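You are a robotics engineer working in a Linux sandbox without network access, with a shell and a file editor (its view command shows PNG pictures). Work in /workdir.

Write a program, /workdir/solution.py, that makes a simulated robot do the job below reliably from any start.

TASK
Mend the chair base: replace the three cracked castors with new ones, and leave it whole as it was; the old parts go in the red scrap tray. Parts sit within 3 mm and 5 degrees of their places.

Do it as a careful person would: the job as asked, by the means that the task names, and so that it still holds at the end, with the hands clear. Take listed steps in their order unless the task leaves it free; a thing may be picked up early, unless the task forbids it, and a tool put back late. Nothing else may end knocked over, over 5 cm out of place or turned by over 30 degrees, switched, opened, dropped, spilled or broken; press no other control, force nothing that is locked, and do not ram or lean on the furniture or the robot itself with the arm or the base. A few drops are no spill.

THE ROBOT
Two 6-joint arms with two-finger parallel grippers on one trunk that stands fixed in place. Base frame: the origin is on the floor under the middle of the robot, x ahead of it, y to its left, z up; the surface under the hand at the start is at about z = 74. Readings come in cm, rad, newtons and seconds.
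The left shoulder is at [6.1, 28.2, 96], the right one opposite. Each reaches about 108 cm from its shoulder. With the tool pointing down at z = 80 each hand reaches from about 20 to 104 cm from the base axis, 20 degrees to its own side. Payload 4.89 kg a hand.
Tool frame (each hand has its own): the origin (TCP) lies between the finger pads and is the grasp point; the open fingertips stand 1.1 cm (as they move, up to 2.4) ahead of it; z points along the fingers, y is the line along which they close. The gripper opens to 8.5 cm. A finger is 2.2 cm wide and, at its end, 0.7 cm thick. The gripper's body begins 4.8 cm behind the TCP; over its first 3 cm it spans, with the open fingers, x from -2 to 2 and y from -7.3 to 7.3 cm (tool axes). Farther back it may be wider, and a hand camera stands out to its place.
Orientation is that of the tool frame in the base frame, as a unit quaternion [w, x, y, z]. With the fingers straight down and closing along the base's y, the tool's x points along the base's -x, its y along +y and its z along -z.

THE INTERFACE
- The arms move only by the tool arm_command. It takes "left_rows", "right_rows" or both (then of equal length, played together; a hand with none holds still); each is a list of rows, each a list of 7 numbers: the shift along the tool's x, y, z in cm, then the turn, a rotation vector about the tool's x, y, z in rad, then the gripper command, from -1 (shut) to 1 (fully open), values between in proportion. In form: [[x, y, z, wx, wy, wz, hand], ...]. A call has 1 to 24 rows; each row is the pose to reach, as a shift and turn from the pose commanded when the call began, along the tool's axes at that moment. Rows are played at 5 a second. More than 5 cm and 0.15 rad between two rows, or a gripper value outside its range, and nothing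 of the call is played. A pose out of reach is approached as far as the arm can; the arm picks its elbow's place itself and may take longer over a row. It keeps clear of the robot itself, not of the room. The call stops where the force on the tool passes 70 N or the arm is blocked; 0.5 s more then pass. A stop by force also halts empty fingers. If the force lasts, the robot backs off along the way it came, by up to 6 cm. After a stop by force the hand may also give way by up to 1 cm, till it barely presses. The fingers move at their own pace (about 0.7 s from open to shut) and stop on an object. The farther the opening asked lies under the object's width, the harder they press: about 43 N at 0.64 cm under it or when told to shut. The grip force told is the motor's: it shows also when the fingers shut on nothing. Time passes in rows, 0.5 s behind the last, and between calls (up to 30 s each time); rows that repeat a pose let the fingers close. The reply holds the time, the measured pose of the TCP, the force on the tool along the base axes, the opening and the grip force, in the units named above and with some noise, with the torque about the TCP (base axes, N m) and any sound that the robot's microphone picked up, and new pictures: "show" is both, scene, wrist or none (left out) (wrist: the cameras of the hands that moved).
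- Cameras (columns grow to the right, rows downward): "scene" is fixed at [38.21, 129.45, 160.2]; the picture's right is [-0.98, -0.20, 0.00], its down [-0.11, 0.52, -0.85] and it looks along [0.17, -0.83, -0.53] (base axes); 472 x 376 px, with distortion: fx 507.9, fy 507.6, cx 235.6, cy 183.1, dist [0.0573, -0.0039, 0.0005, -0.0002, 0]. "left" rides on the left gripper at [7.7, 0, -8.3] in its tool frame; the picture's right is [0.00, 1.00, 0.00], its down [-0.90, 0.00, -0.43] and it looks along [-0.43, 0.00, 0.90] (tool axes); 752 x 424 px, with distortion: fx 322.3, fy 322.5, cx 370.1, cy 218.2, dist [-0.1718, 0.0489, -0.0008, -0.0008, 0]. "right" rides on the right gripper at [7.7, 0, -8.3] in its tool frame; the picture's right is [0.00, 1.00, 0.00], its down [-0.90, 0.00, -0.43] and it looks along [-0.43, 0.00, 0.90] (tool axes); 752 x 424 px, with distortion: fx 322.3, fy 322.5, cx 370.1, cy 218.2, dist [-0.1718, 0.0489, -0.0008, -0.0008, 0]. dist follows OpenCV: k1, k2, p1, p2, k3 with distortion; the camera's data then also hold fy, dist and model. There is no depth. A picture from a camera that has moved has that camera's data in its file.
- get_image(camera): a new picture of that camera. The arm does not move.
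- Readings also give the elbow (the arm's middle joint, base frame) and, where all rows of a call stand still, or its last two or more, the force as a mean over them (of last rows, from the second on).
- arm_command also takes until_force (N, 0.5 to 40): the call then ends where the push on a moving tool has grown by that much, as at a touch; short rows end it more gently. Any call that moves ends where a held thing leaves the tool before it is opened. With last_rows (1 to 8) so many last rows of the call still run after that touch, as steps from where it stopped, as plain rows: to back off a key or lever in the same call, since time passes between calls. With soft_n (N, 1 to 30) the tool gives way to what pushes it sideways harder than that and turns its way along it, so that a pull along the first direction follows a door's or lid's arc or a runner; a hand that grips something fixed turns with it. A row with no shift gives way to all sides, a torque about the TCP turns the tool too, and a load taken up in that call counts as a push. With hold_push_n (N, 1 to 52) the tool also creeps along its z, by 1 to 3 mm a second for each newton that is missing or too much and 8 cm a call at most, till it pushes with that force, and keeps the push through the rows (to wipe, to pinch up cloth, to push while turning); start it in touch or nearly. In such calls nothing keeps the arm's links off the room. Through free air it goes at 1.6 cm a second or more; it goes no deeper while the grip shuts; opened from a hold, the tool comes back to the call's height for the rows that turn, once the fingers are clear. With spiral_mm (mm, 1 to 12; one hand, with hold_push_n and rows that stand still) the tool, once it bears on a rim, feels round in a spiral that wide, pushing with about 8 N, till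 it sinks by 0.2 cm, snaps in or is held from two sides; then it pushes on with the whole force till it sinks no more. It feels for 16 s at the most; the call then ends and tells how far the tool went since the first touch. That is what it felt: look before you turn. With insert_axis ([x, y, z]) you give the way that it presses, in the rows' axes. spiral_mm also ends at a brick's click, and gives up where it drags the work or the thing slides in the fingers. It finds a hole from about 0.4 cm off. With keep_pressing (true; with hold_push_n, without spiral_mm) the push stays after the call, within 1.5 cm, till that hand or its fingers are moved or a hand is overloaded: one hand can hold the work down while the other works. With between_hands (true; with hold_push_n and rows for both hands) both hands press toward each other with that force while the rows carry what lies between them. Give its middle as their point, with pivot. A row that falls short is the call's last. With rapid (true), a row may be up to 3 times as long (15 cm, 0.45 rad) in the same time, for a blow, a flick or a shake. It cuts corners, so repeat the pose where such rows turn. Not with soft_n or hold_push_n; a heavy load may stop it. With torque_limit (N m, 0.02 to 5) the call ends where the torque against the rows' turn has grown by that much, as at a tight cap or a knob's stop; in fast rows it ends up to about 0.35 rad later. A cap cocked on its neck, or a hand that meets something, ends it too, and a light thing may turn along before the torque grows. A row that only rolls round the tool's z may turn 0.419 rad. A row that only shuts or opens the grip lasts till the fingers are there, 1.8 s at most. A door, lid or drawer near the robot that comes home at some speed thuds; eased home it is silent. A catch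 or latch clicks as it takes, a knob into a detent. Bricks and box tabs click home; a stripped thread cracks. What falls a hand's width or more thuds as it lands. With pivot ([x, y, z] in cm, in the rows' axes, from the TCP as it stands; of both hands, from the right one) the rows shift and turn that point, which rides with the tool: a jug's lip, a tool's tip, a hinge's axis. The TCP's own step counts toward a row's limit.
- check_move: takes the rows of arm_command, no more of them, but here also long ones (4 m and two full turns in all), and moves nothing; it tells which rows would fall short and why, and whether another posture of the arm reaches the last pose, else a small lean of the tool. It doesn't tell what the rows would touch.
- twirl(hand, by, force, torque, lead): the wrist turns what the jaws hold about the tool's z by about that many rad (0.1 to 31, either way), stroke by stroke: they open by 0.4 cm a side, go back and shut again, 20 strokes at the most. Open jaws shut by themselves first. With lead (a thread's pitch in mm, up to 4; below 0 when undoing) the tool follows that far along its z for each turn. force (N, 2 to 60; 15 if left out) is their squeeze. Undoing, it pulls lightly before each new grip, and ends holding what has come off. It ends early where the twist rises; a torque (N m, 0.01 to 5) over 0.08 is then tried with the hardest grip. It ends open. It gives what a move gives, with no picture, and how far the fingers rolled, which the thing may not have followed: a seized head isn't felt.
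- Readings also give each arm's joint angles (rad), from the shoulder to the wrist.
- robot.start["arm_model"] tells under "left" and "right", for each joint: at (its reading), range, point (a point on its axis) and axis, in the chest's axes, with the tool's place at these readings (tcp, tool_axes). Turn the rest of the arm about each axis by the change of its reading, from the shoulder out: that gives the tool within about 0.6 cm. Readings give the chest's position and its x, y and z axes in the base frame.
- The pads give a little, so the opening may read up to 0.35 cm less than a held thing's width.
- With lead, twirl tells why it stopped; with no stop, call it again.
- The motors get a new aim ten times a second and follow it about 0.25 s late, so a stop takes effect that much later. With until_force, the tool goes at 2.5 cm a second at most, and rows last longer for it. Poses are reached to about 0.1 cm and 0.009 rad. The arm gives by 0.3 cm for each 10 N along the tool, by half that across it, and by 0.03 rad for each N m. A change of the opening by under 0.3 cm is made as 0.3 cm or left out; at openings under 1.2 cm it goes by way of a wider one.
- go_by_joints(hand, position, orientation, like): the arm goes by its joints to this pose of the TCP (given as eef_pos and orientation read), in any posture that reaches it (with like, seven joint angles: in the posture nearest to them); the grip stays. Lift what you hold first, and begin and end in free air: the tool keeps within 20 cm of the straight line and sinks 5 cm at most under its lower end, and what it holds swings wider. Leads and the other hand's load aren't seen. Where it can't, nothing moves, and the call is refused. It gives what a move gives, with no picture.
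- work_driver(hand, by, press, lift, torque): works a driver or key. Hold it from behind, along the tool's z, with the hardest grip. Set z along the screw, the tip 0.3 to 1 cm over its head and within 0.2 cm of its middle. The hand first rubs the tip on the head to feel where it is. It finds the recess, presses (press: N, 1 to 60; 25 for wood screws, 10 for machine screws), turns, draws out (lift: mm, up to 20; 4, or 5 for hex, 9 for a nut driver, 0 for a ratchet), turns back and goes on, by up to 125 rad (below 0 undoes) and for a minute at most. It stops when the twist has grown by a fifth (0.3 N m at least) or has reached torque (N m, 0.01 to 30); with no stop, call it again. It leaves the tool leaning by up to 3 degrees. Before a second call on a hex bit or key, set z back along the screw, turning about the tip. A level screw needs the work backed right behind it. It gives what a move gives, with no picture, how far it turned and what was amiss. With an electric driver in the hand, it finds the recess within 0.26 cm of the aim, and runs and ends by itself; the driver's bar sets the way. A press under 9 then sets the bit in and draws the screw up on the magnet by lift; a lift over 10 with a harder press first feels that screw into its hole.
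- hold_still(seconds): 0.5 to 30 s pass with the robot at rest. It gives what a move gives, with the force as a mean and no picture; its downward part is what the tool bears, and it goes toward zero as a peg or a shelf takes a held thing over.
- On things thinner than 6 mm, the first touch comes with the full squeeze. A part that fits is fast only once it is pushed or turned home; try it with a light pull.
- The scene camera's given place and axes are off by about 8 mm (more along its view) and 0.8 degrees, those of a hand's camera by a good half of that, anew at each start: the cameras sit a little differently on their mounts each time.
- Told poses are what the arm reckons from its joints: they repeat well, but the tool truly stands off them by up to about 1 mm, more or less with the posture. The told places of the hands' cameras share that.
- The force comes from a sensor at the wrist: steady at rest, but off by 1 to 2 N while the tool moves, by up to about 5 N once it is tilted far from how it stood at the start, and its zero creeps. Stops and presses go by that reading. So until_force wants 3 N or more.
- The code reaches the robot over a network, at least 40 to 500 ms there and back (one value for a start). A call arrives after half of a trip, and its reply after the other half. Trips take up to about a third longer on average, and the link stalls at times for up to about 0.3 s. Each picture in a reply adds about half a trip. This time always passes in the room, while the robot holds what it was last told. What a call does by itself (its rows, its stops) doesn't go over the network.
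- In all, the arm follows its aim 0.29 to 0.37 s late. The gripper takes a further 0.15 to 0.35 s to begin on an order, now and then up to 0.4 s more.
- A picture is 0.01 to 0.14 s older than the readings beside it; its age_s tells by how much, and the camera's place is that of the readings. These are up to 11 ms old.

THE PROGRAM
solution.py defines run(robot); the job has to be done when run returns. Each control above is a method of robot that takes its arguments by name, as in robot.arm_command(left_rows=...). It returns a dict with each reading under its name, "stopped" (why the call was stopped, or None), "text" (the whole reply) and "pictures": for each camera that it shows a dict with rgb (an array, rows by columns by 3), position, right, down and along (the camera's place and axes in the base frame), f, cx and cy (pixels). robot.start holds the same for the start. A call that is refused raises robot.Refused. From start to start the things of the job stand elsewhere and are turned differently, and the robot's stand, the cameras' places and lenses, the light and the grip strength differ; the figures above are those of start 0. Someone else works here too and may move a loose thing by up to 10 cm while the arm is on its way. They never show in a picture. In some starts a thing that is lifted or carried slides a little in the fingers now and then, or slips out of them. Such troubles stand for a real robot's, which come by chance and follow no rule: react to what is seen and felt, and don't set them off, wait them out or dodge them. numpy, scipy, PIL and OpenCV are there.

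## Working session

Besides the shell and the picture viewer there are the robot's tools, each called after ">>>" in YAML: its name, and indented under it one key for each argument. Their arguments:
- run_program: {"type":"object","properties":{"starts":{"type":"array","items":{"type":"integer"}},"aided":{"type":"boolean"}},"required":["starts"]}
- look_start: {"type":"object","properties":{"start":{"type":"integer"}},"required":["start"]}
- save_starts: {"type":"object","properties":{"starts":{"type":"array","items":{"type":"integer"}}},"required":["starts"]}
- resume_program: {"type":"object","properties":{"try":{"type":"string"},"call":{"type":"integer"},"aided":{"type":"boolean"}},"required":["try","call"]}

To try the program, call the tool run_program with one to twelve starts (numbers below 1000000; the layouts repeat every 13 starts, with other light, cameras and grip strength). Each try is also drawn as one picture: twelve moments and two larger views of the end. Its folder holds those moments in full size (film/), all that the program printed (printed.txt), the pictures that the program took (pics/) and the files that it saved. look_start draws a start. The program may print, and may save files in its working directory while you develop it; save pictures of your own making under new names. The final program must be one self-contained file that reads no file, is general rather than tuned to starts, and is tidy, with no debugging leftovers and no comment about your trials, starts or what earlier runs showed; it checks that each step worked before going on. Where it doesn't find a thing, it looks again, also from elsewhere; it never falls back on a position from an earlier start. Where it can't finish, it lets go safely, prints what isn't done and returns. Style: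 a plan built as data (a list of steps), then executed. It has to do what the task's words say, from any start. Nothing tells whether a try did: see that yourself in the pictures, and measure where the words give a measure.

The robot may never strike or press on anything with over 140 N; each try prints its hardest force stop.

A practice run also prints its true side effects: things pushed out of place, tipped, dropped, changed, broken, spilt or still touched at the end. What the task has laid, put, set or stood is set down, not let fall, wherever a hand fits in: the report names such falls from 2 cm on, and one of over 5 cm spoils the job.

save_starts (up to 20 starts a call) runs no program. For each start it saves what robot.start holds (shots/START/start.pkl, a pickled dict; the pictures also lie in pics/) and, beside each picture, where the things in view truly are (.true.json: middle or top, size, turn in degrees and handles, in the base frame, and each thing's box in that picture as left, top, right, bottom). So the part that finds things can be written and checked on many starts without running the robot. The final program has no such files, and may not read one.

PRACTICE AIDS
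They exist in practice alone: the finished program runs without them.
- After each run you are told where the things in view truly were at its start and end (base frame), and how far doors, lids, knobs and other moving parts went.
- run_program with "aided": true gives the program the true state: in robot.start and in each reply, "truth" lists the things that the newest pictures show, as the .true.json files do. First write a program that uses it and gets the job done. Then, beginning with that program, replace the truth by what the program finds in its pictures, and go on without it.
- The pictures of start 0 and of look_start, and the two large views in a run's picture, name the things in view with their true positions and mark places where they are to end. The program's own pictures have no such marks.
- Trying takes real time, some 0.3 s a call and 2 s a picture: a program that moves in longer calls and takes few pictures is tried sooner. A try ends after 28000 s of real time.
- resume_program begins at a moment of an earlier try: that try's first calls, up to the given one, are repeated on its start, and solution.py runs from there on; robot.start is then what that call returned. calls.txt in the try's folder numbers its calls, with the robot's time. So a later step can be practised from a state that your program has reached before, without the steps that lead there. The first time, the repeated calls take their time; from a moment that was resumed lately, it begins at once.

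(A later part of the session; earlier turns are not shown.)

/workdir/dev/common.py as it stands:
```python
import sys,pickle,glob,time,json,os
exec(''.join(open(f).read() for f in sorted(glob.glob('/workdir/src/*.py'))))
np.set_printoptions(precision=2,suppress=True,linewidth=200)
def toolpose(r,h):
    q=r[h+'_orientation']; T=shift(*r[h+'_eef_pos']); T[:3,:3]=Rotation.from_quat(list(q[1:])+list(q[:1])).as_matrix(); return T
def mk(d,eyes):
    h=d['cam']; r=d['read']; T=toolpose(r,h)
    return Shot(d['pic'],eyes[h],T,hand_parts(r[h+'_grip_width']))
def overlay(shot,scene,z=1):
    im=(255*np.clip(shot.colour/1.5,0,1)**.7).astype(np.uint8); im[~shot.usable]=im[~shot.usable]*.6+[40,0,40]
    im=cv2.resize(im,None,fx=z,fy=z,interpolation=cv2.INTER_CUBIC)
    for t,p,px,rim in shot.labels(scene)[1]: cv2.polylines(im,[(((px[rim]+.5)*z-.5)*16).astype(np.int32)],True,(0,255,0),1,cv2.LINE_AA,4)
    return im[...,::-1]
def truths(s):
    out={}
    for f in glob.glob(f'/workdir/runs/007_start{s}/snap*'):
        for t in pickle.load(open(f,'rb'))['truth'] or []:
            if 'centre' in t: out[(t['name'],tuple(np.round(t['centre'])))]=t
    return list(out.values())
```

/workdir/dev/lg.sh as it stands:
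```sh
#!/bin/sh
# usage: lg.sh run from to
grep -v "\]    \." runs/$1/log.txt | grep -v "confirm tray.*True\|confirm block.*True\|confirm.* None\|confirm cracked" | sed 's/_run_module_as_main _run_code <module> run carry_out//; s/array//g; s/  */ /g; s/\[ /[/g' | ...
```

```bash
cd /workdir && cat src/b_vision.py; ls runs | tail -15
```

```text
# ------------------------------------------------------------------ pictures

SIZE = (900, 500)
LENS = np.array([[322.0, 0, 450], [0, 322.0, 250], [0, 0, 1]])
NOTHING, BLIND = 255, 254                   # labels beside those of drawn parts
MAP_CORNER, MAP_CELL, MAP_SIZE = np.array([15.0, -100.0]), 0.5, (220, 400)
MAP_X, MAP_Y = MAP_CORNER[:, None, None] + MAP_CELL * np.indices(MAP_SIZE[::-1])[::-1]

ON_BENCH = np.array([1, 1, 0, 0, 0, 1.0])   # freedoms of a thing that lies flat
STRIDES = np.array([0.6, 0.6, 0.6, 16, 16, 16])


class Eye:
    """A hand camera: its colour cast and how far it sits off its told place."""

    def __init__(self, picture):
        pixels = cv2.blur(picture["rgb"].astype(np.float32), (5, 5))[::4, ::4].reshape(-1, 3)
        light = pixels.min(axis=1)
        low, high = np.percentile(light, (55, 90))
        self.bench_colour = np.median(pixels[(light >= low) & (light <= high)], axis=0)
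        self.mount = np.eye(4)


def pinhole(points, lens=LENS):
    return points[..., :2] / np.maximum(points[..., 2:], 0.5) * lens[0, 0] + lens[:2, 2]


class Shot:
    """An undistorted picture, with each pixel's share of the colours that matter."""

    def __init__(self, picture, eye, tool, carried):
        self.eye, self.tool = eye, tool
        self.told = shift(*picture["position"])
        axes = np.array([picture["right"], picture["down"], picture["along"]]).T
        self.told[:3, :3] = Rotation.from_matrix(axes).as_matrix()
        lens = np.array([[picture["f"], 0, picture["cx"]], [0, picture["fy"], picture["cy"]], [0, 0, 1]])
        across, down = cv2.initUndistortRectifyMap(lens, np.array(picture["dist"], float), None,
                                                   LENS, SIZE, cv2.CV_32FC1)
        rows, columns = picture["rgb"].shape[:2]
        self.framed = (across > 2) & (down > 2) & (across < columns - 3) & (down < rows - 3)
        colour = cv2.remap(picture["rgb"].astype(np.float32) / eye.bench_colour, across, down,
                           cv2.INTER_CUBIC, borderMode=cv2.BORDER_REPLICATE)
        self.colour = cv2.GaussianBlur(np.maximum(colour, 0), (0, 0), 0.7)
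        self.share = self.colour_shares()
        covered = np.zeros(SIZE[::-1], np.uint8)
        for _, pixels, rim in silhouettes(carried, inv(self.camera) @ tool, LENS):
            fill(covered, pixels[rim], 1)
        self.usable = self.framed & (cv2.dilate(covered, None, iterations=2) == 0)

    def colour_shares(self):
        red, green, blue = cv2.split(cv2.GaussianBlur(self.colour, (0, 0), 0.8) + 0.04)
        warmth, redness = np.log(red / blue), np.log(red / green)
        light = np.maximum(red, blue)
        share = {"blue": ramp(warmth, -0.3, -0.7) * ramp(blue, 0.1, 0.18),
                 "red": ramp(redness, 0.4, 0.7) * ramp(red, 0.15, 0.25),
                 "wood": ramp(redness - 0.3 * warmth, -0.02, 0.015) * ramp(redness, 0.4, 0.3) * ramp(warmth, 0.2, 0.3),
                 "bench": ramp(abs(warmth), 0.12, 0.06) * ramp(light, 0.5, 0.65)}
        share["dark"] = ramp(light, 0.54, 0.36) * (1 - share["blue"]) * (1 - share["red"])
        pale = ramp(abs(warmth), 0.38, 0.28) * ramp(light, 0.25, 0.4)
        share["warm"] = pale * ramp(warmth - redness, 0.03, 0.07)
        share["grey"] = 0.55 * pale + 0.45 * share["warm"]
        share["cap"] = ramp(light, 0.8, 0.55) * (1 - share["blue"]) * (1 - share["red"])
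        patch = np.ones((5, 5), np.uint8)
        relief = cv2.morphologyEx(red + green + blue, cv2.MORPH_GRADIENT, patch)
        glint = ramp(relief / np.percentile(relief[self.framed], 50), 1.3, 3.0)
        share["steel"] = 0.5 + (glint - 0.5) * cv2.erode(pale * ramp(light, 0.3, 0.4), patch, iterations=2)
        return share

    @property
    def camera(self):
        return self.told @ self.eye.mount

    def of_hand(self, frame):
        """The same picture for a look at what the hand holds, in a frame of that hand."""
        shot = copy(self)
        shot.told, shot.usable = inv(self.tool @ frame) @ self.told, self.framed
        return shot

    def labels(self, things):
        """The things drawn back to front: a label image, and per label what it is."""
        image, drawn = np.full(SIZE[::-1], NOTHING, np.uint8), []
        for thing in sorted(things, key=lambda t: t.level):
            for part, pixels, rim in silhouettes(thing.parts, inv(self.camera) @ thing.pose, LENS):
                fill(image, pixels[rim], len(drawn))
                drawn.append((thing, part, pixels, rim))
        return image, drawn

    def beside(self, things):
        """Which pixels show something other than the fingers and these things."""
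        image, _ = self.labels(things)
        return self.usable & (cv2.erode(image, np.ones((5, 5), np.uint8)) == NOTHING)


def silhouettes(parts, view, lens):
    """Each part's pixels and the indices of its rim, farthest part first."""
    along_axle = -view[:3, 1] @ view[:3, 3]
    for part in sorted(parts, key=lambda p: -abs(along_axle - p.side)):
        points = placed(view, part.points)
        if points[:, 2].min() > 1.0:
            pixels = pinhole(points, lens)
            yield part, pixels, cv2.convexHull(pixels.astype(np.float32), returnPoints=False)[:, 0]


def fill(image, polygon, label):
    cv2.fillConvexPoly(image, (polygon * 16).astype(np.int32), label, shift=4)


def from_above(shots, layers, masks, height):
    """The mean of one layer per shot on a level plane, and how many shots saw each cell."""
    plane = np.array([[MAP_CELL, 0, MAP_CORNER[0]], [0, MAP_CELL, MAP_CORNER[1]], [0, 0, height], [0, 0, 1]])
    rows, columns = np.indices(MAP_X.shape)
    total = count = 0
    for shot, layer, mask in zip(shots, layers, masks):
        warp = LENS @ inv(shot.camera)[:3] @ plane
        seen = cv2.warpPerspective(np.dstack([layer * mask, mask]).astype(np.float32), warp, MAP_SIZE,
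                                   flags=cv2.INTER_LINEAR | cv2.WARP_INVERSE_MAP)
        depth = warp[2, 0] * columns + warp[2, 1] * rows + warp[2, 2]
        seen[(depth < 5) | (depth > 75)] = 0
        total, count = total + seen[..., 0], count + seen[..., 1]
    return total / np.maximum(count, 0.5), count


def disc_mean(image, radius):
    cells = 2 * int(radius / MAP_CELL) + 1
    disc = cv2.getStructuringElement(cv2.MORPH_ELLIPSE, (cells, cells)).astype(np.float32)
    return cv2.filter2D(image.astype(np.float32), -1, disc / disc.sum())


def peaks(votes, least, apart, most):
    """The places (x, y) of a map's highest peaks."""
    votes = votes.astype(np.float32)
    for _ in range(most):
        _, best, _, cell = cv2.minMaxLoc(votes)
        if best < least:
            return
        yield MAP_CORNER + MAP_CELL * np.array(cell)
        cv2.circle(votes, cell, int(apart / MAP_CELL), 0.0, -1)


# ------------------------------------------------------------- fitting shapes

class Matcher:
    """Scores poses of a thing by how well its parts cover pixels of their colours."""

    def __init__(self, thing, shots, scene, most=4):
        self.parts = thing.parts
        self.colours = sorted({part.colour for part in self.parts})
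        self.size = size = 64 if thing.reach < 25 else 160
        self.cells = np.indices((size, size))
        ahead = [t for t in scene if t is not thing and t.level > thing.level - 1]
        screens = solids_of(t for t in scene if t.kind in ("tray", "leaflet") and thing.kind in CASTORS)
        patches = []
        for shot in shots:
            ray = placed(inv(shot.camera), thing.place)[0]
            sight = np.linspace(np.r_[thing.place + UP, 0.4], np.r_[shot.camera[:3, 3], 0.4], 80)
            if ray[2] < 0.4 * norm(ray) or clearance(sight, screens) < 0:
                continue
            facing = np.eye(4)
            facing[:3, :3] = Rotation.align_vectors([ray], [UP])[0].as_matrix()
            focal = size / 2 * norm(ray) / thing.reach
            lens = np.array([[focal, 0, size / 2], [0, focal, size / 2], [0, 0, 1]])
            layers = [shot.beside(ahead)] + [shot.share[c] for c in self.colours]
            open_view, *shares = [
                cv2.warpPerspective(layer.astype(np.float32), LENS @ facing[:3, :3] @ inv(lens), (size, size),
                                    flags=cv2.INTER_LINEAR | cv2.WARP_INVERSE_MAP) for layer in layers]
            gains = np.array([0 * open_view] + [(2 * share - 1) * open_view for share in shares])
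            patch = (inv(shot.camera @ facing), lens, gains, open_view)
            area = self.draw(patch, thing.pose) > 0
            in_view = open_view[area].sum() / max(area.sum(), 1)
            if in_view > (0.25 if thing.kind in CASTORS else 0.1):
                patches.append((in_view / np.sqrt(norm(ray)), in_view, patch))
        patches = sorted(patches, key=lambda entry: -entry[0])[:most]
        self.in_view = sum(entry[1] for entry in patches)
        self.patches = [entry[2] for entry in patches]

    def draw(self, patch, pose):
        image = np.zeros((self.size, self.size), np.uint8)
        for part, pixels, rim in silhouettes(self.parts, patch[0] @ pose, patch[1]):
            fill(image, pixels[rim], 1 + self.colours.index(part.colour))
        return image

    def score(self, pose):
        return sum(patch[2][(self.draw(patch, pose), *self.cells)].sum() for patch in self.patches)

    def agreement(self, pose):
        """From -1 (a colour of the thing is nowhere) to 1 (all that can be seen of it is there)."""
        sums = {"own": np.zeros(2), "dark": np.zeros(2), "around": np.zeros(2)}
        for patch in self.patches:
            gains, open_view = patch[2:]
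            image = self.draw(patch, pose)
            sure = cv2.morphologyEx(image, cv2.MORPH_GRADIENT, None) == 0
            for label, colour in enumerate(self.colours, 1):
                area = sure & (image == label) & (colour != "steel")
                sums["dark" if colour in ("dark", "cap") else "own"] += gains[label][area].sum(), open_view[area].sum()
            if len(self.parts) == 1:
                area = sure & (cv2.dilate(image, None, iterations=2) > image)
                sums["around"] += -gains[1][area].sum(), open_view[area].sum()
        means = [gain / area + 0.2 * (name != "own") for name, (gain, area) in sums.items() if area > 10]
        return min(means, default=-1.0)

    def climb(self, pose, strides, halvings):
        best = self.score(pose)
        steps = [sign * row for row in np.diag(strides) if row.any() for sign in (1, -1)]
        for scale in 0.5 ** np.arange(halvings):
            for _ in range(12):
                before = best
                for step in steps:
                    trial = nudged(pose, scale * step)
                    score = self.score(trial)
                    if score > best:
                        best, pose = score, trial
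                if best == before:
                    break
        return pose

    def search(self, seeds, strides, keep=3):
        seeds = sorted(seeds, key=self.score, reverse=True)[:keep]
        best = max((self.climb(seed, strides, 2) for seed in seeds), key=self.score)
        return self.climb(best, strides / 2, 3)

    def stem_ways(self, pose):
        """With a castor's wheels left where they are: the best pose, and the best of its mirror images."""
        return [max((pose @ spin(z=flip) @ spin(y=tilt) for tilt in range(0, 360, 4)), key=self.score)
                for flip in (0, 180)]


def edge_matches(shot, scene, targets, span, stems=False):
    """For points on the targets' visible rims: (thing, segment ends, edge pixel nearby, whether there is one)."""
    image, drawn = shot.labels(scene)
    colours = np.array([part.colour for _, part, _, _ in drawn] + ["none"] * (256 - len(drawn)))
    offsets = np.arange(-span - 2, span + 2.1, 0.5)
    for label, (thing, part, pixels, rim) in enumerate(drawn):
        if thing not in targets or part.colour == "steel" and not stems:
            continue
        sides = pixels[np.roll(rim, -1)] - pixels[rim]
        lengths = norm(sides, axis=1)
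        ends = np.r_[0, np.cumsum(lengths)]
        stations = np.arange(0, min(ends[-1], 4000), 3.0)
        side = np.searchsorted(ends, stations, "right") - 1
        along = sides[side] / lengths[side, None]
        points = pixels[rim[side]] + along * (stations - ends[side])[:, None]
        normals = along[:, ::-1] * (1, -1)
        visible = np.ones(len(points), bool)
        for offset in (-2, 2, 4):
            column, row = np.clip(np.round(points + offset * normals), 0, np.array(SIZE) - 1).astype(int).T
            there = image[row, column]
            behind = ((there < label) | (there == NOTHING)) & (colours[there] != part.colour)
            visible &= shot.usable[row, column] & (behind if offset > 0 else there == label)
        if not visible.any():
            continue
        points, normals, side = points[visible], normals[visible], side[visible]
        probes = (points[:, None] + normals[:, None] * offsets[:, None]).transpose(2, 0, 1)[::-1]
        share, *colour = [map_coordinates(layer, probes, order=1, mode="nearest")
                          for layer in (shot.share[part.colour], *shot.colour.transpose(2, 0, 1))]
        colour = np.array(colour)
        contrast = norm(colour[..., 4:] - colour[..., :-4], axis=0)
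        before, here, after = contrast[:, 1:-3], contrast[:, 2:-2], contrast[:, 3:-1]
        strength = here * (here >= before) * (here >= after) * (here > 0.07)
        strength *= (0.15 + share[:, :-8]) * (1.15 - share[:, 8:])
        pick = np.arange(len(points)), strength.argmax(axis=1)
        bend = np.minimum(before[pick] - 2 * here[pick] + after[pick], -1e-6)
        offset = offsets[pick[1] + 4] + 0.25 * (before[pick] - after[pick]) / bend
        segments = part.points[np.c_[rim[side], np.roll(rim, -1)[side]]]
        yield thing, segments, points + normals * offset[:, None], strength[pick] > 0.02


def fit_edges(shots, scene, leeway, spans, eyes=(), stems=False):
    """Move things, and the eyes on their mounts, till the shapes' rims lie on the pictures' edges.

    leeway gives for each thing how far (cm and degrees) it may be expected to move.
    Returns how many points of the visible rims end on an edge, and their share.
    """
    things = list(leeway)
    scales = np.array([leeway[thing] for thing in things] + [[0.5] * 6 for _ in eyes], float)
    origins = [thing.pose for thing in things] + [eye.mount for eye in eyes]
    free = scales > 0

    def adopt(values):
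        steps = np.zeros_like(scales)
        steps[free] = values * scales[free]
        poses = [nudged(origin, step) for origin, step in zip(origins, steps)]
        for thing, pose in zip(things, poses):
            thing.pose = pose
        for eye, pose in zip(eyes, poses[len(things):]):
            eye.mount = pose

    def misfit(values, matches, softness):
        adopt(values)
        result = [values]
        for shot, thing, segments, pixels in matches:
            ends = pinhole(placed(inv(shot.camera) @ thing.pose, segments))
            along, to = ends[:, 1] - ends[:, 0], pixels - ends[:, 0]
            gap = (to[:, 0] * along[:, 1] - to[:, 1] * along[:, 0]) / norm(along, axis=1)
            result.append(np.sign(gap) * softness * np.sqrt(np.log1p((gap / softness) ** 2)))
        return np.concatenate(result)

    values = np.zeros(free.sum())
    for span in spans:
        matches, visible = [], 1
        for shot in shots:
            rims = list(edge_matches(shot, scene, things, span, stems))
            for thing in things:
                own = [rim[1:] for rim in rims if rim[0] is thing]
                if own:
                    segments, pixels, found = map(np.concatenate, zip(*own))
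                    matches.append((shot, thing, segments[found], pixels[found]))
                    visible += len(found)
        values = least_squares(misfit, values, args=(matches, max(0.5, span / 4)), max_nfev=12).x
        adopt(values)
    support = np.exp(-misfit(values, matches, 1.0)[len(values):] ** 2).sum()
    return support, support / visible
018_start54
018_start55
018_start56
019_start57
019_start58
019_start59
019_start60
019_start61
019_start62
019_start63
019_start64
019_start65
019_start66
019_start67
019_start68
```

```bash
cd /workdir && for s in 57 60 66; do echo "=== $s"; cat runs/019_start$s/printed.txt; grep -n "Setback\|setback" runs/019_start$s/log.txt | cut -c1-200 | head; done; cat dev/tail.py
```

```text
=== 57
scrap the cracked castor of leg 2: no grasp leads to the castor's place (1)
The chair base is mended. (2)
=== 60
scrap the cracked castor of leg 4: the castor did not come to rest where it should (1)
The chair base is mended. (2)
=== 66
stand a new castor in leg 3: the stem did not find the hole (1)
The chair base is mended. (2)


# ======================= development hooks =======================
import time as _time, pickle as _pickle, traceback as _tb
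np.set_printoptions(precision=2, suppress=True, linewidth=200)
_log = open("log.txt", "w"); _state = dict(n=0, calls=0, truth=None, job=None); _t0 = _time.time()
_print = print
def print(*a):
    _L('PRINT', *a); _state['said'] = _state.get('said', 0) + 1
    if _state['said'] < 5 or 'NOT DONE' in a[0] or 'mended' in a[0]: _print(str(a[0])[-110:] + f" ({_state['said']})")
def _L(*a):
    _print(f"[c{_state['calls']} p{_state['n']} {_time.time()-_t0:.0f}s]", *a, file=_log, flush=True)
def _overlay(shot, scene):
    im = (255*np.clip(shot.colour/1.5, 0, 1)**.6).astype(np.uint8)
    for t, p, px, rim in shot.labels(scene)[1]:
        cv2.polylines(im, [(px[rim]*16).astype(np.int32)], True, (0, 255, 0), 1, cv2.LINE_AA, 4)
    return im[..., ::-1]
def _shot(self):
    r = self.robot.get_image(camera=self.hand); _state['n'] += 1; _state['calls'] += 1; _state['truth'] = r.get('truth')
    w = _state['job'].world
    pic = dict(r["pictures"][self.hand]); pic['rgb'] = cv2.imencode('.png', pic['rgb'])[1]
    _pickle.dump(dict(pic=pic, cam=self.hand, tool=self.pose, width=self.width, grasp=self.grasp, mount=self.eye.mount, wb=self.eye.bench_colour,
                      truth=r.get('truth'), base=w.base and w.base.pose, bench=w.bench and tuple(w.bench), held=w.held and w.held.kind, props={k: t.pose for k, t in w.props.items()},
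                      loose=[(t.kind, t.pose) for t in w.loose], sockets=[(k.castor and (k.castor.kind, k.castor.pose), k.fast) for k in w.sockets]), open(f"shot_{_state['n']:03d}.pkl", "wb"))
    return Shot(r["pictures"][self.hand], self.eye, self.pose, hand_parts(self.width, self.grasp))
Arm.shot = _shot
def _wrap(cls, name, after=None, before=None):
    f = getattr(cls, name)
    def g(self, *a, **k):
        b = before(self, *a, **k) if before else None
        t = _time.time()
        try: r = f(self, *a, **k)
        except Setback as e:
            if not hasattr(e, 'seen'):
                e.seen = 1; _L('SETBACK', e, '<', ' '.join(x.name for x in _tb.extract_stack()[-14:] + _tb.extract_tb(e.__traceback__) if x.name != 'g'))
            raise
        if after: after(self, r, b, *a, **k)
        return r
    setattr(cls, name, g)
def _err(kind, pose):
    c = placed(pose, np.array([-.19, 0, -1.5]))[0]
    ts = [t for t in _state['truth'] or [] if t['name'] == dict(new='blue castor', cracked='cracked castor')[kind]]
    if not ts: return ''
    t = min(ts, key=lambda t: norm(c-t['centre']))
    return f"err {c-t['centre']} tilt {np.degrees(np.arccos(pose[2,2])):.1f}/{t['tilt']}"
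def _mg(self, r, b, arm, shot):
    pose = shot.tool @ inv(arm.grasp)
    _L('grasp', self.world.held.kind, 'w', arm.width, 'change', between(inv(b), inv(arm.grasp)), _err(self.world.held.kind, pose))
    cv2.imwrite(f"held_{_state['n']:03d}.jpg", _overlay(shot, [self.world.base, Thing(self.world.held.kind, pose)])[80:480, 200:700])
_wrap(Job, 'measure_grasp', _mg, lambda self, arm, shot: arm.grasp)
_wrap(Job, '__init__', lambda self, *a: _state.update(job=self))
def _cmd(self, steps, **k):
    _state['calls'] += 1
    try: _command(self, steps, **k)
    finally:
        r = self.reply
        _L('   .', self.hand[0], len(steps), self.pose[:3, 3], 'F', self.reading('force'), 'w', self.width, r.get('heard', ''), str(r['stopped'] or '')[:200])
_command = Arm.command; Arm.command = _cmd
_wrap(Job, 'pick_up', None, lambda self, m: _L('PICK', m.arm.hand, m.castor.kind, m.castor.place, 'toolz', m.grasp[:3, 2], 'goal', m.goal[:3, 3], round(heading(m.goal))))
_wrap(Job, 'feel_in', lambda self, r, b, arm, seated: _L('FEEL short', round(r, 2), 'off', (arm.pose-seated)[:2, 3]))
_wrap(Job, 'holds_fast', lambda self, r, *a: _L('FAST', r))
_wrap(World, 'confirm', lambda self, r, b, t, shots: _L('confirm', t.kind, t.place, r, between(b, t.pose), _err(t.kind, t.pose) if t.kind in CASTORS else ''), lambda self, t, shots: t.pose)
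_wrap(World, 'update', lambda self, *a: _L('UPDATE missing', self.missing, [(t.kind, t.place) for t in self.loose], [k.castor and k.castor.kind for k in self.sockets]))
for _n in ('survey', 'scrap', 'stand', 'press', 'recover', 'withdraw', 'shift_closer', 'inspect', 'press_with_fingertips', 'shove'):
    if hasattr(Job, _n): _wrap(Job, _n, None, lambda self, *a, _n=_n: _L('==', _n))
_wrap(World, 'measure_heading', lambda self, r, b, k, shots: _L('heading', k.number, k.castor.kind, round(r, 1), 'ref', round(k.heading, 1)))
_wrap(World, 'could_lie', lambda self, r, b, t: _L('FOUND', t.kind, t.place, r, _err(t.kind, t.pose)))
_wrap(Job, 'is_walled_in', lambda self, r, *a: _L('WALL', r, np.array(getattr(self, 'dbg', 0))))
```

```bash
cd /workdir && dev/lg.sh 019_start57 0 170 220 | head -70
```

```text
[c0 p0 0s] == survey
[c24 p12 58s] heading 0 new -0.0 ref 0.0
[c24 p12 59s] heading 1 cracked 0.1 ref 0.0
[c24 p12 59s] heading 2 cracked -0.0 ref 0.0
[c24 p12 60s] heading 3 cracked -0.2 ref 0.0
[c24 p12 60s] heading 4 new 0.5 ref 0.0
[c24 p12 67s] FOUND new [55.55 51.76 76.38] True 
[c24 p12 77s] FOUND new [57.37 41.59 76.38] True 
[c24 p12 83s] FOUND new [43.79 58.74 76.38] True 
[c24 p12 85s] confirm tray [57. -29. 74.03] False [0. 0. 0. 0. 0. 0.] 
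[c24 p12 86s] confirm tray [51.5 -32.75 74.03] False [0. 0. 0. 0. 0. 0.] 
[c24 p12 90s] confirm block [46.5 34. 74.03] False [0. 0. 0. 0. 0. 0.] 
[c24 p12 93s] UPDATE missing [] [('new', ([55.55, 51.76, 76.38])), ('new', ([57.37, 41.59, 76.38])), ('new', ([43.79, 58.74, 76.38]))] ['new', 'cracked', 'cracked', 'cracked', 'new']
[c24 p12 93s] == scrap
[c24 p12 97s] PICK right cracked [58.98 -12.47 85.83] toolz [0.42 0. -0.91] goal [46.07 -26.52 76.93] -60
[c36 p12 132s] WALL False 0
[c45 p14 161s] == scrap
[c45 p14 162s] PICK right cracked [42.68 9.98 85.83] toolz [0.42 0. -0.91] goal [57.9 -26.41 76.93] -120
[c59 p14 192s] WALL False 0
[c70 p16 232s] == scrap
[c70 p16 233s] == shift_closer
[c70 p16 235s] PICK left cracked [59. 32.42 85.83] toolz [-0.26 0.77 -0.59] goal [70. 61.5 76.38] -120
[c83 p16 266s] WALL False 0
[c104 p21 324s] confirm new [55.63 51.85 76.38] True [0.08 0.08 0. 0. 0. 0. ] 
[c104 p21 325s] FOUND cracked [70.01 61.51 76.38] True 
[c104 p21 325s] UPDATE missing [] [('new', ([55.63, 51.85, 76.38])), ('new', ([57.37, 41.59, 76.38])), ('new', ([43.79, 58.74, 76.38])), ('cracked', ([45.99, -26.32, 76.93])), ('cracked', ([58.06, -26.18, 76.93])), ('cra
[c104 p21 325s] == shift_closer
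[c104 p21 327s] PICK left cracked [70.01 61.51 76.38] toolz [-0.38 0.77 -0.52] goal [70. 61.5 76.38] -120
[c127 p27 384s] confirm new [55.62 51.83 76.38] True [-0.01 -0.02 0. 0. 0. 0. ] 
[c127 p27 386s] FOUND cracked [70.05 61.47 76.38] True 
[c127 p27 386s] UPDATE missing [] [('new', ([55.62, 51.83, 76.38])), ('new', ([57.37, 41.59, 76.38])), ('new', ([43.79, 58.74, 76.38])), ('cracked', ([45.99, -26.32, 76.93])), ('cracked', ([58.06, -26.18, 76.93])), ('cra
[c127 p27 386s] == shift_closer
[c127 p27 387s] PICK left cracked [70.05 61.47 76.38] toolz [-0.38 0.77 -0.52] goal [70. 61.5 76.38] 90
[c154 p33 457s] confirm new [55.62 51.84 76.38] True [0. 0.01 0. 0. 0. 0. ] 
[c154 p33 458s] FOUND cracked [69.93 61.52 76.38] True 
[c154 p33 458s] UPDATE missing [] [('new', ([55.62, 51.84, 76.38])), ('new', ([57.37, 41.59, 76.38])), ('new', ([43.79, 58.74, 76.38])), ('cracked', ([45.99, -26.32, 76.93])), ('cracked', ([58.06, -26.18, 76.93])), ('cra
[c154 p33 458s] SETBACK no grasp leads to the castor's place < attempt scrap fetch
[c154 p33 458s] PRINT scrap the cracked castor of leg 2: no grasp leads to the castor's place
[c154 p33 458s] == recover
[c165 p37 480s] confirm new [55.62 51.85 76.38] True [0. 0.01 0. 0. 0. 0. ] 
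[c165 p37 482s] FOUND cracked [69.93 61.52 76.38] True 
[c165 p37 482s] UPDATE missing [] [('new', ([55.62, 51.85, 76.38])), ('new', ([57.37, 41.59, 76.38])), ('new', ([43.79, 58.74, 76.38])), ('cracked', ([45.99, -26.32, 76.93])), ('cracked', ([58.06, -26.18, 76.93])), ('cra
[c165 p37 482s] == scrap
[c165 p37 482s] PICK left cracked [69.93 61.52 76.38] toolz [0.24 0.97 0.1 ] goal [48.5 -33.39 76.78] -90
```

```bash
cd /workdir && grep -n "SETBACK" runs/019_start60/log.txt runs/019_start66/log.txt | cut -c1-200
```

```text
runs/019_start60/log.txt:51:[c45 p13 168s] SETBACK the castor did not come to rest where it should < _run_module_as_main _run_code <module> run carry_out attempt scrap set_down
runs/019_start66/log.txt:319:[c286 p33 662s] SETBACK the stem did not find the hole < _run_module_as_main _run_code <module> run carry_out attempt stand
```

```bash
cd /workdir && ls dev; cat dev/rs.py; dev/lg.sh 019_start57 165 230 220 | head -30
```

```text
bc.py
bh.py
bk.py
bs.py
col.py
common.py
cs.py
dbg.py
drop.py
e1.py
e2.py
e3.py
e4.py
ed.py
grid.py
lg.sh
mc.py
meas.py
mont.py
p.pkl
rs.py
slips.py
t1.py
tail.py
tv.py
world1.pkl
world10.pkl
world11.pkl
world12.pkl
world2.pkl
world3.pkl
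world4.pkl
world5.pkl
world6.pkl
world7.pkl
world8.pkl
world9.pkl
xlib.py
zoom.py
# replay helpers
import sys, pickle, glob
exec(open('/workdir/dev/common.py').read())
def load(run, n):
    d = pickle.load(open(f'/workdir/runs/{run}/shot_{n:03d}.pkl', 'rb'))
    pic = dict(d['pic']); pic['rgb'] = cv2.imdecode(pic['rgb'], 1)
    eye = Eye(pic); eye.bench_colour, eye.mount = d['wb'], d['mount']
    s = Shot(pic, eye, d['tool'], hand_parts(d['width'], d['grasp'])); s.d = d
    return s
def world_of(d):
    w = World(); w.base = Thing('base', d['base']); w.bench = Bench(*d['bench'])
    w.sockets = [Socket(n, w.base) for n in range(5)]
    for k, (c, fast) in zip(w.sockets, d['sockets']):
        k.castor, k.fast = c and Thing(*c), fast
    w.props = {k: Thing(k, p) for k, p in d['props'].items()}
    w.loose = [Thing(*c) for c in d['loose']]
    return w
def crop(shot, place, things=(), half=8, size=260):
    p = placed(inv(shot.camera), np.array(place, float))[0]; c = pinhole(p); r = half*322/p[2]
    k = size/(2*r); M = np.array([[k, 0, size/2-k*c[0]], [0, k, size/2-k*c[1]]])
    im = cv2.warpAffine((255*np.clip(shot.colour/1.4, 0, 1)**.6).astype(np.uint8), M, (size, size), flags=cv2.INTER_CUBIC)
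    for t, part, px, rim in shot.labels(things)[1]:
        cv2.polylines(im, [((px[rim]@M[:, :2].T+M[:, 2])*16).astype(np.int32)], True, (0, 255, 0), 1, cv2.LINE_AA, 4)
    return im[..., ::-1]
def sheet(ims, n, name='a.png'):
    ims = list(ims); ims += [0*ims[0]]*(-len(ims) % n)
    cv2.imwrite('/workdir/'+name, np.vstack([np.hstack(ims[i:i+n]) for i in range(0, len(ims), n)]))
def survey_shots(run):
    """the survey's shots with the calibrated mounts, and the world just after it"""
    n = 3
    while True:
        d = pickle.load(open(f'/workdir/runs/{run}/shot_{n:03d}.pkl', 'rb'))
        if d['bench']: break
        n += 1
    mounts = {}
    for f in sorted(glob.glob(f'/workdir/runs/{run}/shot_*.pkl'))[n-1:]:
        e = pickle.load(open(f, 'rb')); mounts.setdefault(e['cam'], e['mount'])
        if len(mounts) == 2: break
    shots = [load(run, k) for k in range(3, n)]
    shots = [s for s in shots if s.d['base'] is not None]
    w = world_of(d)
    eyes = {}
    for s in shots: s.eye = eyes.setdefault(s.d['cam'], s.eye)
    for h, e in eyes.items():
        if h in mounts: e.mount = mounts[h]
        else: fit_edges([s for s in shots if s.eye is e], [w.base], {w.base: (0.001,0,0,0,0,0)}, (14, 8, 4, 2), [e])
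    return shots, w
NAMES = dict(new='blue castor', cracked='cracked castor')
def err(kind, pose, shots):
    c = placed(pose, np.array([-.19, 0, -1.5]))[0]
    return min((c-t['centre'] for s in shots for t in s.d['truth'] or [] if t['name'] == NAMES[kind]), key=norm, default=np.full(3, 99.))
from multiprocessing import Pool
cv2.setNumThreads(1)
[c165 p37 480s] confirm new [55.62 51.85 76.38] True [0. 0.01 0. 0. 0. 0. ] 
[c165 p37 482s] FOUND cracked [69.93 61.52 76.38] True 
[c165 p37 482s] UPDATE missing [] [('new', ([55.62, 51.85, 76.38])), ('new', ([57.37, 41.59, 76.38])), ('new', ([43.79, 58.74, 76.38])), ('cracked', ([45.99, -26.32, 76.93])), ('cracked', ([58.06, -26.18, 76.93])), ('cra
[c165 p37 482s] == scrap
[c165 p37 482s] PICK left cracked [69.93 61.52 76.38] toolz [0.24 0.97 0.1 ] goal [48.5 -33.39 76.78] -90
[c183 p40 563s] == stand
[c183 p40 564s] PICK left new [57.37 41.59 76.38] toolz [-0.38 0.77 -0.52] goal [55.98 -14.2 85.83] -120
[c188 p41 574s] confirm new [57.37 41.58 76.38] True [0. -0.02 0. 0. 0. 0. ] 
[c197 p42 621s] grasp new w 4.92 change [0.15 0.03 0.05 0.18 -0.15 -0.07] 
[c214 p42 659s] FEEL short 0.15 off [-0.02 0.06]
[c218 p42 668s] WALL True 0
[c220 p42 673s] == press
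[c220 p42 673s] == stand
```

```bash
cd /workdir && sed -n 20,75p runs/019_start60/log.txt | sed 's/  */ /g' | cut -c1-260
```

```text
[c24 p12 87s] FOUND new [76.87 17.03 76.4 ] True 
[c24 p12 96s] FOUND new [48.54 10.4 76.4 ] True 
[c24 p12 99s] confirm tray [ 72.94 -30.54 74.05] True [-0.06 -0.04 0. 0. 0. -0.39] 
[c24 p12 105s] confirm block [50.74 29.88 74.05] True [-0.26 -0.37 0. 0. 0. 0.07] 
[c24 p12 107s] confirm block [62. 32. 74.05] False [0. 0. 0. 0. 0. 0.] 
[c24 p12 108s] confirm block [41. 41.25 74.05] False [0. 0. 0. 0. 0. 0.] 
[c24 p12 109s] UPDATE missing [] [('new', array([73.4 , 33.61, 76.4 ])), ('new', array([76.87, 17.03, 76.4 ])), ('new', array([48.54, 10.4 , 76.4 ]))] ['new', 'cracked', 'cracked', 'cracked', 'new']
[c24 p12 109s] == scrap
[c24 p12 112s] PICK right cracked [ 63.94 -22.54 85.85] toolz [ 0.42 0. -0.91] goal [ 67.9 -34.36 76.95] -4
[c25 p12 125s] . r 19 [ 59.82 -22.51 92.7 ] F [ 0.1 -0.4 0.8] w 6.24 
[c26 p12 127s] . r 7 [ 62.87 -22.55 86.22] F [-0.3 -0.4 0.9] w 6.24 
[c27 p12 128s] . r 2 [ 62.78 -22.48 86.31] F [ 0. -0.5 0.6] w 6.24 
[c28 p12 129s] . r 2 [ 62.84 -22.58 86.2 ] F [ 0. -0.4 0.7] w 6.24 
[c29 p12 131s] . r 2 [ 62.82 -22.43 86.25] F [-0.2 3.5 0.5] w 4.72 
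[c30 p12 133s] . r 4 [ 62.83 -22.43 86.25] F [ 0.9 3.9 -6.1] w 4.72 
[c31 p12 135s] . r 4 [ 62.83 -22.43 86.25] F [ 1.7 4.2 -12.6] w 4.72 
[c32 p12 137s] . r 4 [ 62.83 -22.43 86.25] F [ 2.8 4.4 -19.1] w 4.72 
[c33 p12 138s] . r 4 [ 62.83 -22.49 87.45] F [ 0.7 2.8 -0.8] w 4.67 pop 
[c34 p12 140s] . r 5 [ 62.78 -22.53 89.03] F [-0.3 -0.1 -0.6] w 4.67 
[c35 p12 142s] . r 4 [ 62.82 -22.54 89.16] F [-0.7 -0.1 -0.3] w 4.67 
[c36 p12 144s] . r 4 [ 62.82 -22.22 89.13] F [-0.1 -0.5 -0.1] w 4.67 
[c37 p12 145s] . r 4 [ 62.79 -22.84 89.18] F [-0.4 -0.1 -0.2] w 4.67 
[c38 p12 147s] . r 4 [ 62.82 -22.56 89.15] F [-0.2 -0.4 -0.3] w 4.67 
[c38 p12 147s] WALL False 0
[c39 p12 148s] . r 2 [ 62.84 -22.57 89.91] F [-0.3 -0.5 -0.4] w 4.67 
[c40 p12 149s] . r 1 [ 62.76 -22.48 90.11] F [ 0. -0.5 -0.6] w 4.67 
[c41 p12 155s] . r 11 [ 67.5 -34.41 90.08] F [-0.6 -0.8 -1.8] w 4.72 
[c42 p12 160s] . r 3 [ 67.53 -34.3 85.53] F [-0.3 -0.8 -1.5] w 4.72 
[c43 p13 161s] confirm tray [ 72.83 -30.69 74.05] True [-0.11 -0.15 0. 0. 0. -0.11] 
[c44 p13 165s] . r 7 [ 67.48 -34.33 79.99] F [-0.1 -0.7 -0.6] w 4.72 stopped in row 7 (right hand): the force on the tool changed by as much as was asked; the commanded pose now lies on the row's line, as far along as the tool got
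[c45 p13 168s] . r 6 [ 67.5 -34.29 85.48] F [-0.4 -1.2 -1.9] w 4.72 
[c45 p13 168s] SETBACK the castor did not come to rest where it should < _run_module_as_main _run_code <module> run carry_out attempt scrap set_down
[c45 p13 168s] PRINT scrap the cracked castor of leg 4: the castor did not come to rest where it should
[c45 p13 168s] == recover
[c46 p13 169s] . r 2 [ 67.52 -34.29 86.4 ] F [-0.5 -1. -1.8] w 4.72 
[c47 p13 175s] . r 12 [ 57.01 -36.12 93.88] F [-0.7 -0.2 -0.2] w 4.72 
[c48 p13 177s] . r 2 [ 53. -36.08 94. ] F [-0.1 -0.6 0.1] w 4.72 
[c50 p14 179s] . r 2 [ 52.97 -36.11 94.73] F [-0.3 -0.7 -0.6] w 4.72 
[c51 p14 181s] . r 3 [ 56.98 -36.01 94.8 ] F [-0.5 -0.6 0. ] w 4.72 
[c52 p14 186s] . r 19 [ 64.45 -28.18 97.74] F [-0.6 -0.3 -1.3] w 4.72 
[c54 p15 189s] . r 2 [ 64.46 -28.21 98.53] F [-0.7 -0.4 -1.2] w 4.72 
[c55 p15 194s] . r 24 [ 65.75 -39.55 97.86] F [-0.2 -0.3 -0.8] w 4.67 
[c56 p15 195s] . r 3 [ 65.96 -41.01 97.72] F [ 0.1 -0.1 -0.7] w 4.67 
[c58 p16 197s] . r 2 [ 65.97 -41.03 98.56] F [-0.2 -0.8 -1.1] w 4.67 
[c59 p16 201s] . r 13 [ 62.75 -34.87 98.28] F [-0.6 -0.5 -1. ] w 4.67 
[c60 p17 202s] confirm tray [ 72.92 -30.55 74.05] True [ 0.09 0.15 0. 0. 0. -0.39] 
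[c60 p17 202s] UPDATE missing [] [('new', array([73.4 , 33.61, 76.4 ])), ('new', array([76.87, 17.03, 76.4 ])), ('new', array([48.54, 10.4 , 76.4 ]))] ['new', 'cracked', 'cracked', None, 'new']
[c60 p17 202s] == scrap
[c61 p17 204s] . r 2 [ 62.76 -34.86 99.01] F [-0.3 -0.7 -0.9] w 4.67 
[c62 p17 212s] . r 16 [ 74.67 -24.17 85.66] F [-0.2 -1.7 -0.9] w 4.67 
[c63 p18 213s] confirm tray [ 72.71 -30.52 74.05] True [-0.21 0.03 0. 0. 0. 0.13] 
[c64 p18 215s] . r 2 [ 74.53 -24.16 85.61] F [-0.8 -2. -1. ] w 4.67 
[c65 p18 218s] . r 7 [ 74.52 -24.13 79.99] F [ 0. -2.6 1.3] w 4.67 stopped in row 7 (right hand): the force on the tool changed by as much as was asked; the commanded pose now lies on the row's line, as far along as the tool got
[c66 p18 219s] . r 2 [ 74.51 -24.13 79.99] F [-0.4 -2.3 0.3] w 6.21 
[c67 p18 221s] . r 8 [ 75.81 -26.89 86.26] F [-0.1 -1.9 -0.3] w 6.21 
[c68 p19 221s] confirm cracked [ 74.51 -24.37 76.95] True [-0.2 0.11 0. 0. 0. 0. ] 
```

```bash
cd /workdir && dev/lg.sh 019_start66 80 360 220 | head -70
```

```text
[c87 p16 243s] WALL False 0
[c96 p18 291s] == stand
[c96 p18 291s] PICK right new [43.06 27.58 79.17] toolz [0.42 0. -0.91] goal [58.96 -22.4 85.82] 0
[c100 p19 300s] confirm new [42.84 27.68 79.17] True [-0.23 0.1 0. 0. 0. 0. ] 
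[c108 p20 341s] grasp new w 4.68 change [0.02 0. -0.12 -0.02 -0.65 -0.06] 
[c131 p20 381s] FEEL short 0.13 off [0.06 -0. ]
[c135 p20 387s] WALL True 0
[c137 p20 391s] == press
[c137 p20 391s] == stand
[c153 p20 422s] FAST True
[c155 p20 425s] == stand
[c155 p20 425s] PICK left new [51.88 32.59 76.37] toolz [-0.2 0.87 -0.46] goal [42.4 -0.94 85.82] -30
[c160 p21 435s] confirm new [51.91 32.55 76.37] True [0.04 -0.04 0. 0. 0. 0. ] 
[c169 p22 472s] grasp new w 5.01 change [-0.13 0.06 0.15 0.63 -1.16 -0.9 ] 
[c180 p22 491s] FEEL short 2.17 off [-0.04 -0.1 ]
[c182 p23 494s] grasp new w 5.01 change [0.02 -0.01 -0.03 0.12 0.79 -0.25] 
[c191 p23 509s] FEEL short 2.17 off [0.04 -0.03]
[c193 p24 512s] grasp new w 5.01 change [0.02 -0.01 0.02 0.02 0.07 -0.06] 
[c203 p24 530s] FEEL short 1.87 off [-0.02 -0.12]
[c205 p25 533s] grasp new w 5.01 change [-0.04 0. -0.04 -0.18 -0.88 0.25] 
[c213 p25 546s] FEEL short 2.16 off [-0.01 -0.01]
[c215 p26 549s] grasp new w 5.01 change [0.01 -0. 0. 0.04 0.51 -0.15] 
[c222 p26 560s] FEEL short 2.18 off [0.01 0.01]
[c224 p27 563s] grasp new w 5.01 change [-0.01 0. 0.02 -0.01 -0.2 0.14] 
[c233 p27 578s] FEEL short 2.17 off [0.07 -0.07]
[c235 p28 580s] grasp new w 5.01 change [0.04 -0.01 0.01 0.18 0.83 -0.29] 
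[c243 p28 594s] FEEL short 2.12 off [0.06 -0.04]
[c245 p29 597s] grasp new w 5.01 change [-0.06 0. 0.01 -0.25 -1.08 0.34] 
[c251 p29 607s] FEEL short 2.18 off [-0.02 0.03]
[c253 p30 610s] grasp new w 5.01 change [0.04 0. -0.01 0.15 0.73 -0.24] 
[c262 p30 625s] FEEL short 2.16 off [-0.01 -0.07]
[c264 p31 627s] grasp new w 5.01 change [-0. 0.02 0.02 0.02 0.13 0.07] 
[c271 p31 638s] FEEL short 2.14 off [0.07 0.02]
[c273 p32 641s] grasp new w 5.01 change [-0.03 -0.05 -0.03 -0.17 -0.41 0.02] 
[c284 p32 659s] FEEL short 2.15 off [0.09 0.01]
[c286 p33 662s] grasp new w 5.01 change [0.01 -0. -0.01 -0. -0.42 0.09] 
[c286 p33 662s] SETBACK the stem did not find the hole < attempt stand
[c286 p33 662s] PRINT stand a new castor in leg 3: the stem did not find the hole
[c286 p33 662s] == recover
[c306 p37 737s] UPDATE missing [] [('new', ([73.6 , 19.45, 76.37])), ('cracked', ([51.52, -33.79, 76.92])), ('cracked', ([63.97, -30.65, 76.92])), ('cracked', ([58.51, -37.54, 76.92]))] ['new', None, None, 'new', 'new']
[c306 p37 737s] == stand
[c316 p38 774s] confirm new [61.95 38.43 76.37] True [-0.05 -0.07 0. 0. 0. 0. ] 
[c326 p42 793s] FOUND new [61.98 38.48 76.37] True 
[c326 p42 793s] UPDATE missing [] [('new', ([73.6 , 19.45, 76.37])), ('cracked', ([51.52, -33.79, 76.92])), ('cracked', ([63.97, -30.65, 76.92])), ('cracked', ([58.51, -37.54, 76.92])), ('new', ([61.98, 38.48, 76.37]))] 
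[c326 p42 793s] PICK left new [61.98 38.48 76.37] toolz [-0.26 0.77 -0.59] goal [42.67 0.06 85.82] 0
[c329 p43 799s] confirm new [61.95 38.44 76.37] True [-0.03 -0.04 0. 0. 0. 0. ] 
[c338 p44 833s] grasp new w 5.01 change [0.08 0.05 0.05 0.94 0.4 -0.83] 
[c356 p44 863s] FEEL short 0.05 off [-0.03 -0.03]
[c360 p44 869s] WALL True 0
```

```bash
cd /workdir && awk '{n=substr($1,3)+0; if (n>=160 && n<=215) print}' runs/019_start66/log.txt | sed 's/  */ /g' | cut -c1-200; python3 - <<'E'
import cv2, numpy as np
ims=[cv2.imread(f'/workdir/runs/019_start66/held_{n:03d}.jpg') for n in (22,23,24,44)]
cv2.imwrite('/workdir/a.png', cv2.resize(np.vstack([np.hstack(ims[:2]), np.hstack(ims[2:])]),None,fx=1.4,fy=1.4))
E
```

```text
[c160 p21 435s] confirm new [51.91 32.55 76.37] True [ 0.04 -0.04 0. 0. 0. 0. ] 
[c161 p21 438s] . l 7 [51.75 32.72 76.73] F [ 1.3 1.6 -0.7] w 6.24 
[c162 p21 439s] . l 2 [51.75 32.7 76.87] F [1.1 1.1 0.1] w 6.24 
[c163 p21 441s] . l 2 [51.76 32.71 76.89] F [ 1.4 1.5 -0.1] w 5.01 
[c164 p21 443s] . l 2 [51.75 32.7 77.64] F [ 0.9 1.2 -2.4] w 5.01 
[c165 p21 448s] . l 5 [51.93 32.7 87.01] F [ 0.6 0.3 -1.8] w 5.01 
[c166 p21 461s] . l 24 [52.05 7.16 89.34] F [-1.4 -0.1 -0.6] w 5.01 
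[c167 p21 465s] . l 8 [51.98 -1.38 89.99] F [-1.8 0. -2.1] w 5.01 
[c168 p21 470s] . l 5 [42.31 -1.32 90.15] F [-2.2 0.7 -1.2] w 5.01 
[c169 p22 472s] grasp new w 5.01 change [-0.13 0.06 0.15 0.63 -1.16 -0.9 ] 
[c170 p22 475s] . l 5 [42.17 -1.61 88.51] F [-1.5 -0.5 -1.8] w 5.01 
[c171 p22 477s] . l 2 [42.28 -1.52 88.5 ] F [-1.9 0. -1.5] w 5.01 
[c172 p22 478s] . l 2 [42.2 -1.61 88.59] F [-2.4 -0.2 -1.4] w 5.01 
[c173 p22 479s] . l 4 [42.2 -1.6 88.59] F [-2.1 -0.1 -1.7] w 5.01 
[c174 p22 481s] . l 4 [42.21 -1.58 88.48] F [-2.5 -0.2 -1.3] w 5.01 
[c175 p22 483s] . l 4 [42.22 -1.59 88.37] F [-2.4 -0.9 -1.1] w 5.01 
[c176 p22 484s] . l 4 [42.22 -1.58 88.26] F [-2.8 -0.4 -1.3] w 5.01 
[c177 p22 486s] . l 4 [42.15 -1.65 88.18] F [-2.1 0.3 -0.1] w 5.01 
[c178 p22 488s] . l 4 [42.16 -1.66 88.17] F [-1.9 0.8 2.4] w 5.01 
[c179 p22 489s] . l 4 [42.16 -1.63 88.18] F [-2. -1.4 5.6] w 5.01 
[c180 p22 491s] . l 4 [42.17 -1.66 88.17] F [-2.1 0. 6.2] w 5.01 
[c180 p22 491s] FEEL short 2.17 off [-0.04 -0.1 ]
[c181 p22 492s] . l 2 [42.21 -1.64 88.65] F [-1.8 -0.5 -1.6] w 5.01 
[c182 p23 494s] grasp new w 5.01 change [ 0.02 -0.01 -0.03 0.12 0.79 -0.25] 
[c183 p23 497s] . l 1 [42. -1.74 88.6 ] F [-1.6 -0.6 -0.9] w 5.01 
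[c184 p23 498s] . l 2 [42.11 -1.79 88.49] F [-1.6 0. -1.3] w 5.01 
[c185 p23 499s] . l 4 [42.11 -1.79 88.49] F [-2.1 -0.4 -1.1] w 5.01 
[c186 p23 501s] . l 4 [42.12 -1.8 88.36] F [-2.2 -0.4 -0.5] w 5.01 
[c187 p23 502s] . l 4 [42.12 -1.79 88.26] F [-1.9 -0.5 -0.8] w 5.01 
[c188 p23 504s] . l 4 [42.1 -1.8 88.17] F [-1.4 0. -0.8] w 5.01 
[c189 p23 506s] . l 4 [42.11 -1.81 88.17] F [-1.2 0. 2.6] w 5.01 
[c190 p23 507s] . l 4 [42.11 -1.81 88.17] F [-1.4 0. 2.6] w 5.01 
[c191 p23 509s] . l 4 [42.11 -1.82 88.17] F [-1.5 0.4 5.9] w 5.01 
[c191 p23 509s] FEEL short 2.17 off [ 0.04 -0.03]
[c192 p23 510s] . l 2 [42.12 -1.79 88.64] F [-2.3 0.4 -1.3] w 5.01 
[c193 p24 512s] grasp new w 5.01 change [ 0.02 -0.01 0.02 0.02 0.07 -0.06] 
[c194 p24 515s] . l 2 [42.4 -1.26 88.57] F [-2.5 -0.5 -0.9] w 5.01 
[c195 p24 516s] . l 4 [42.4 -1.27 88.58] F [-2.5 -0.3 -0.9] w 5.01 
[c196 p24 518s] . l 4 [42.4 -1.28 88.45] F [-2.4 -0.1 -1.1] w 5.01 
[c197 p24 520s] . l 4 [42.4 -1.25 88.35] F [-2.4 0.1 -1.4] w 5.01 
[c198 p24 521s] . l 4 [42.4 -1.28 88.23] F [-2.2 0.1 -0.7] w 5.01 
[c199 p24 523s] . l 4 [42.4 -1.27 88.11] F [-2.2 -0.4 -0.6] w 5.01 
[c200 p24 525s] . l 4 [42.39 -1.29 88.04] F [-2.4 -0.7 0.8] w 5.01 
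[c201 p24 526s] . l 4 [42.38 -1.33 87.97] F [-2.3 -1.1 1.8] w 5.01 
[c202 p24 528s] . l 4 [42.39 -1.33 87.96] F [-3.1 -1.8 3.5] w 5.01 
[c203 p24 530s] . l 4 [42.35 -1.4 87.89] F [-3. -1.4 4.1] w 5.01 
[c203 p24 530s] FEEL short 1.87 off [-0.02 -0.12]
[c204 p24 531s] . l 3 [42.34 -1.24 88.78] F [-2.7 -0.7 -1.1] w 5.01 
[c205 p25 533s] grasp new w 5.01 change [-0.04 0. -0.04 -0.18 -0.88 0.25] 
[c206 p25 535s] . l 2 [42. -1.39 88.57] F [-2.5 -1.1 -0.6] w 5.01 
[c207 p25 536s] . l 2 [41.92 -1.36 88.55] F [-2.2 -0.8 -1.1] w 5.01 
[c208 p25 538s] . l 4 [41.92 -1.36 88.55] F [-2. -0.7 -1. ] w 5.01 
[c209 p25 539s] . l 4 [41.9 -1.34 88.43] F [-2. -0.6 -1.3] w 5.01 
[c210 p25 541s] . l 4 [41.92 -1.33 88.24] F [-2.2 -0.1 -1.7] w 5.01 
[c211 p25 542s] . l 4 [41.92 -1.34 88.15] F [-1.6 -0.4 0.9] w 5.01 
[c212 p25 544s] . l 4 [41.93 -1.35 88.15] F [-1.4 -0.3 3.1] w 5.01 
[c213 p25 546s] . l 4 [41.94 -1.37 88.14] F [-1.3 -0.2 6. ] w 5.01 
[c213 p25 546s] FEEL short 2.16 off [-0.01 -0.01]
[c214 p25 547s] . l 2 [41.92 -1.34 88.68] F [-1.6 -0.3 -1.8] w 5.01 
[c215 p26 549s] grasp new w 5.01 change [ 0.01 -0. 0. 0.04 0.51 -0.15] 
```

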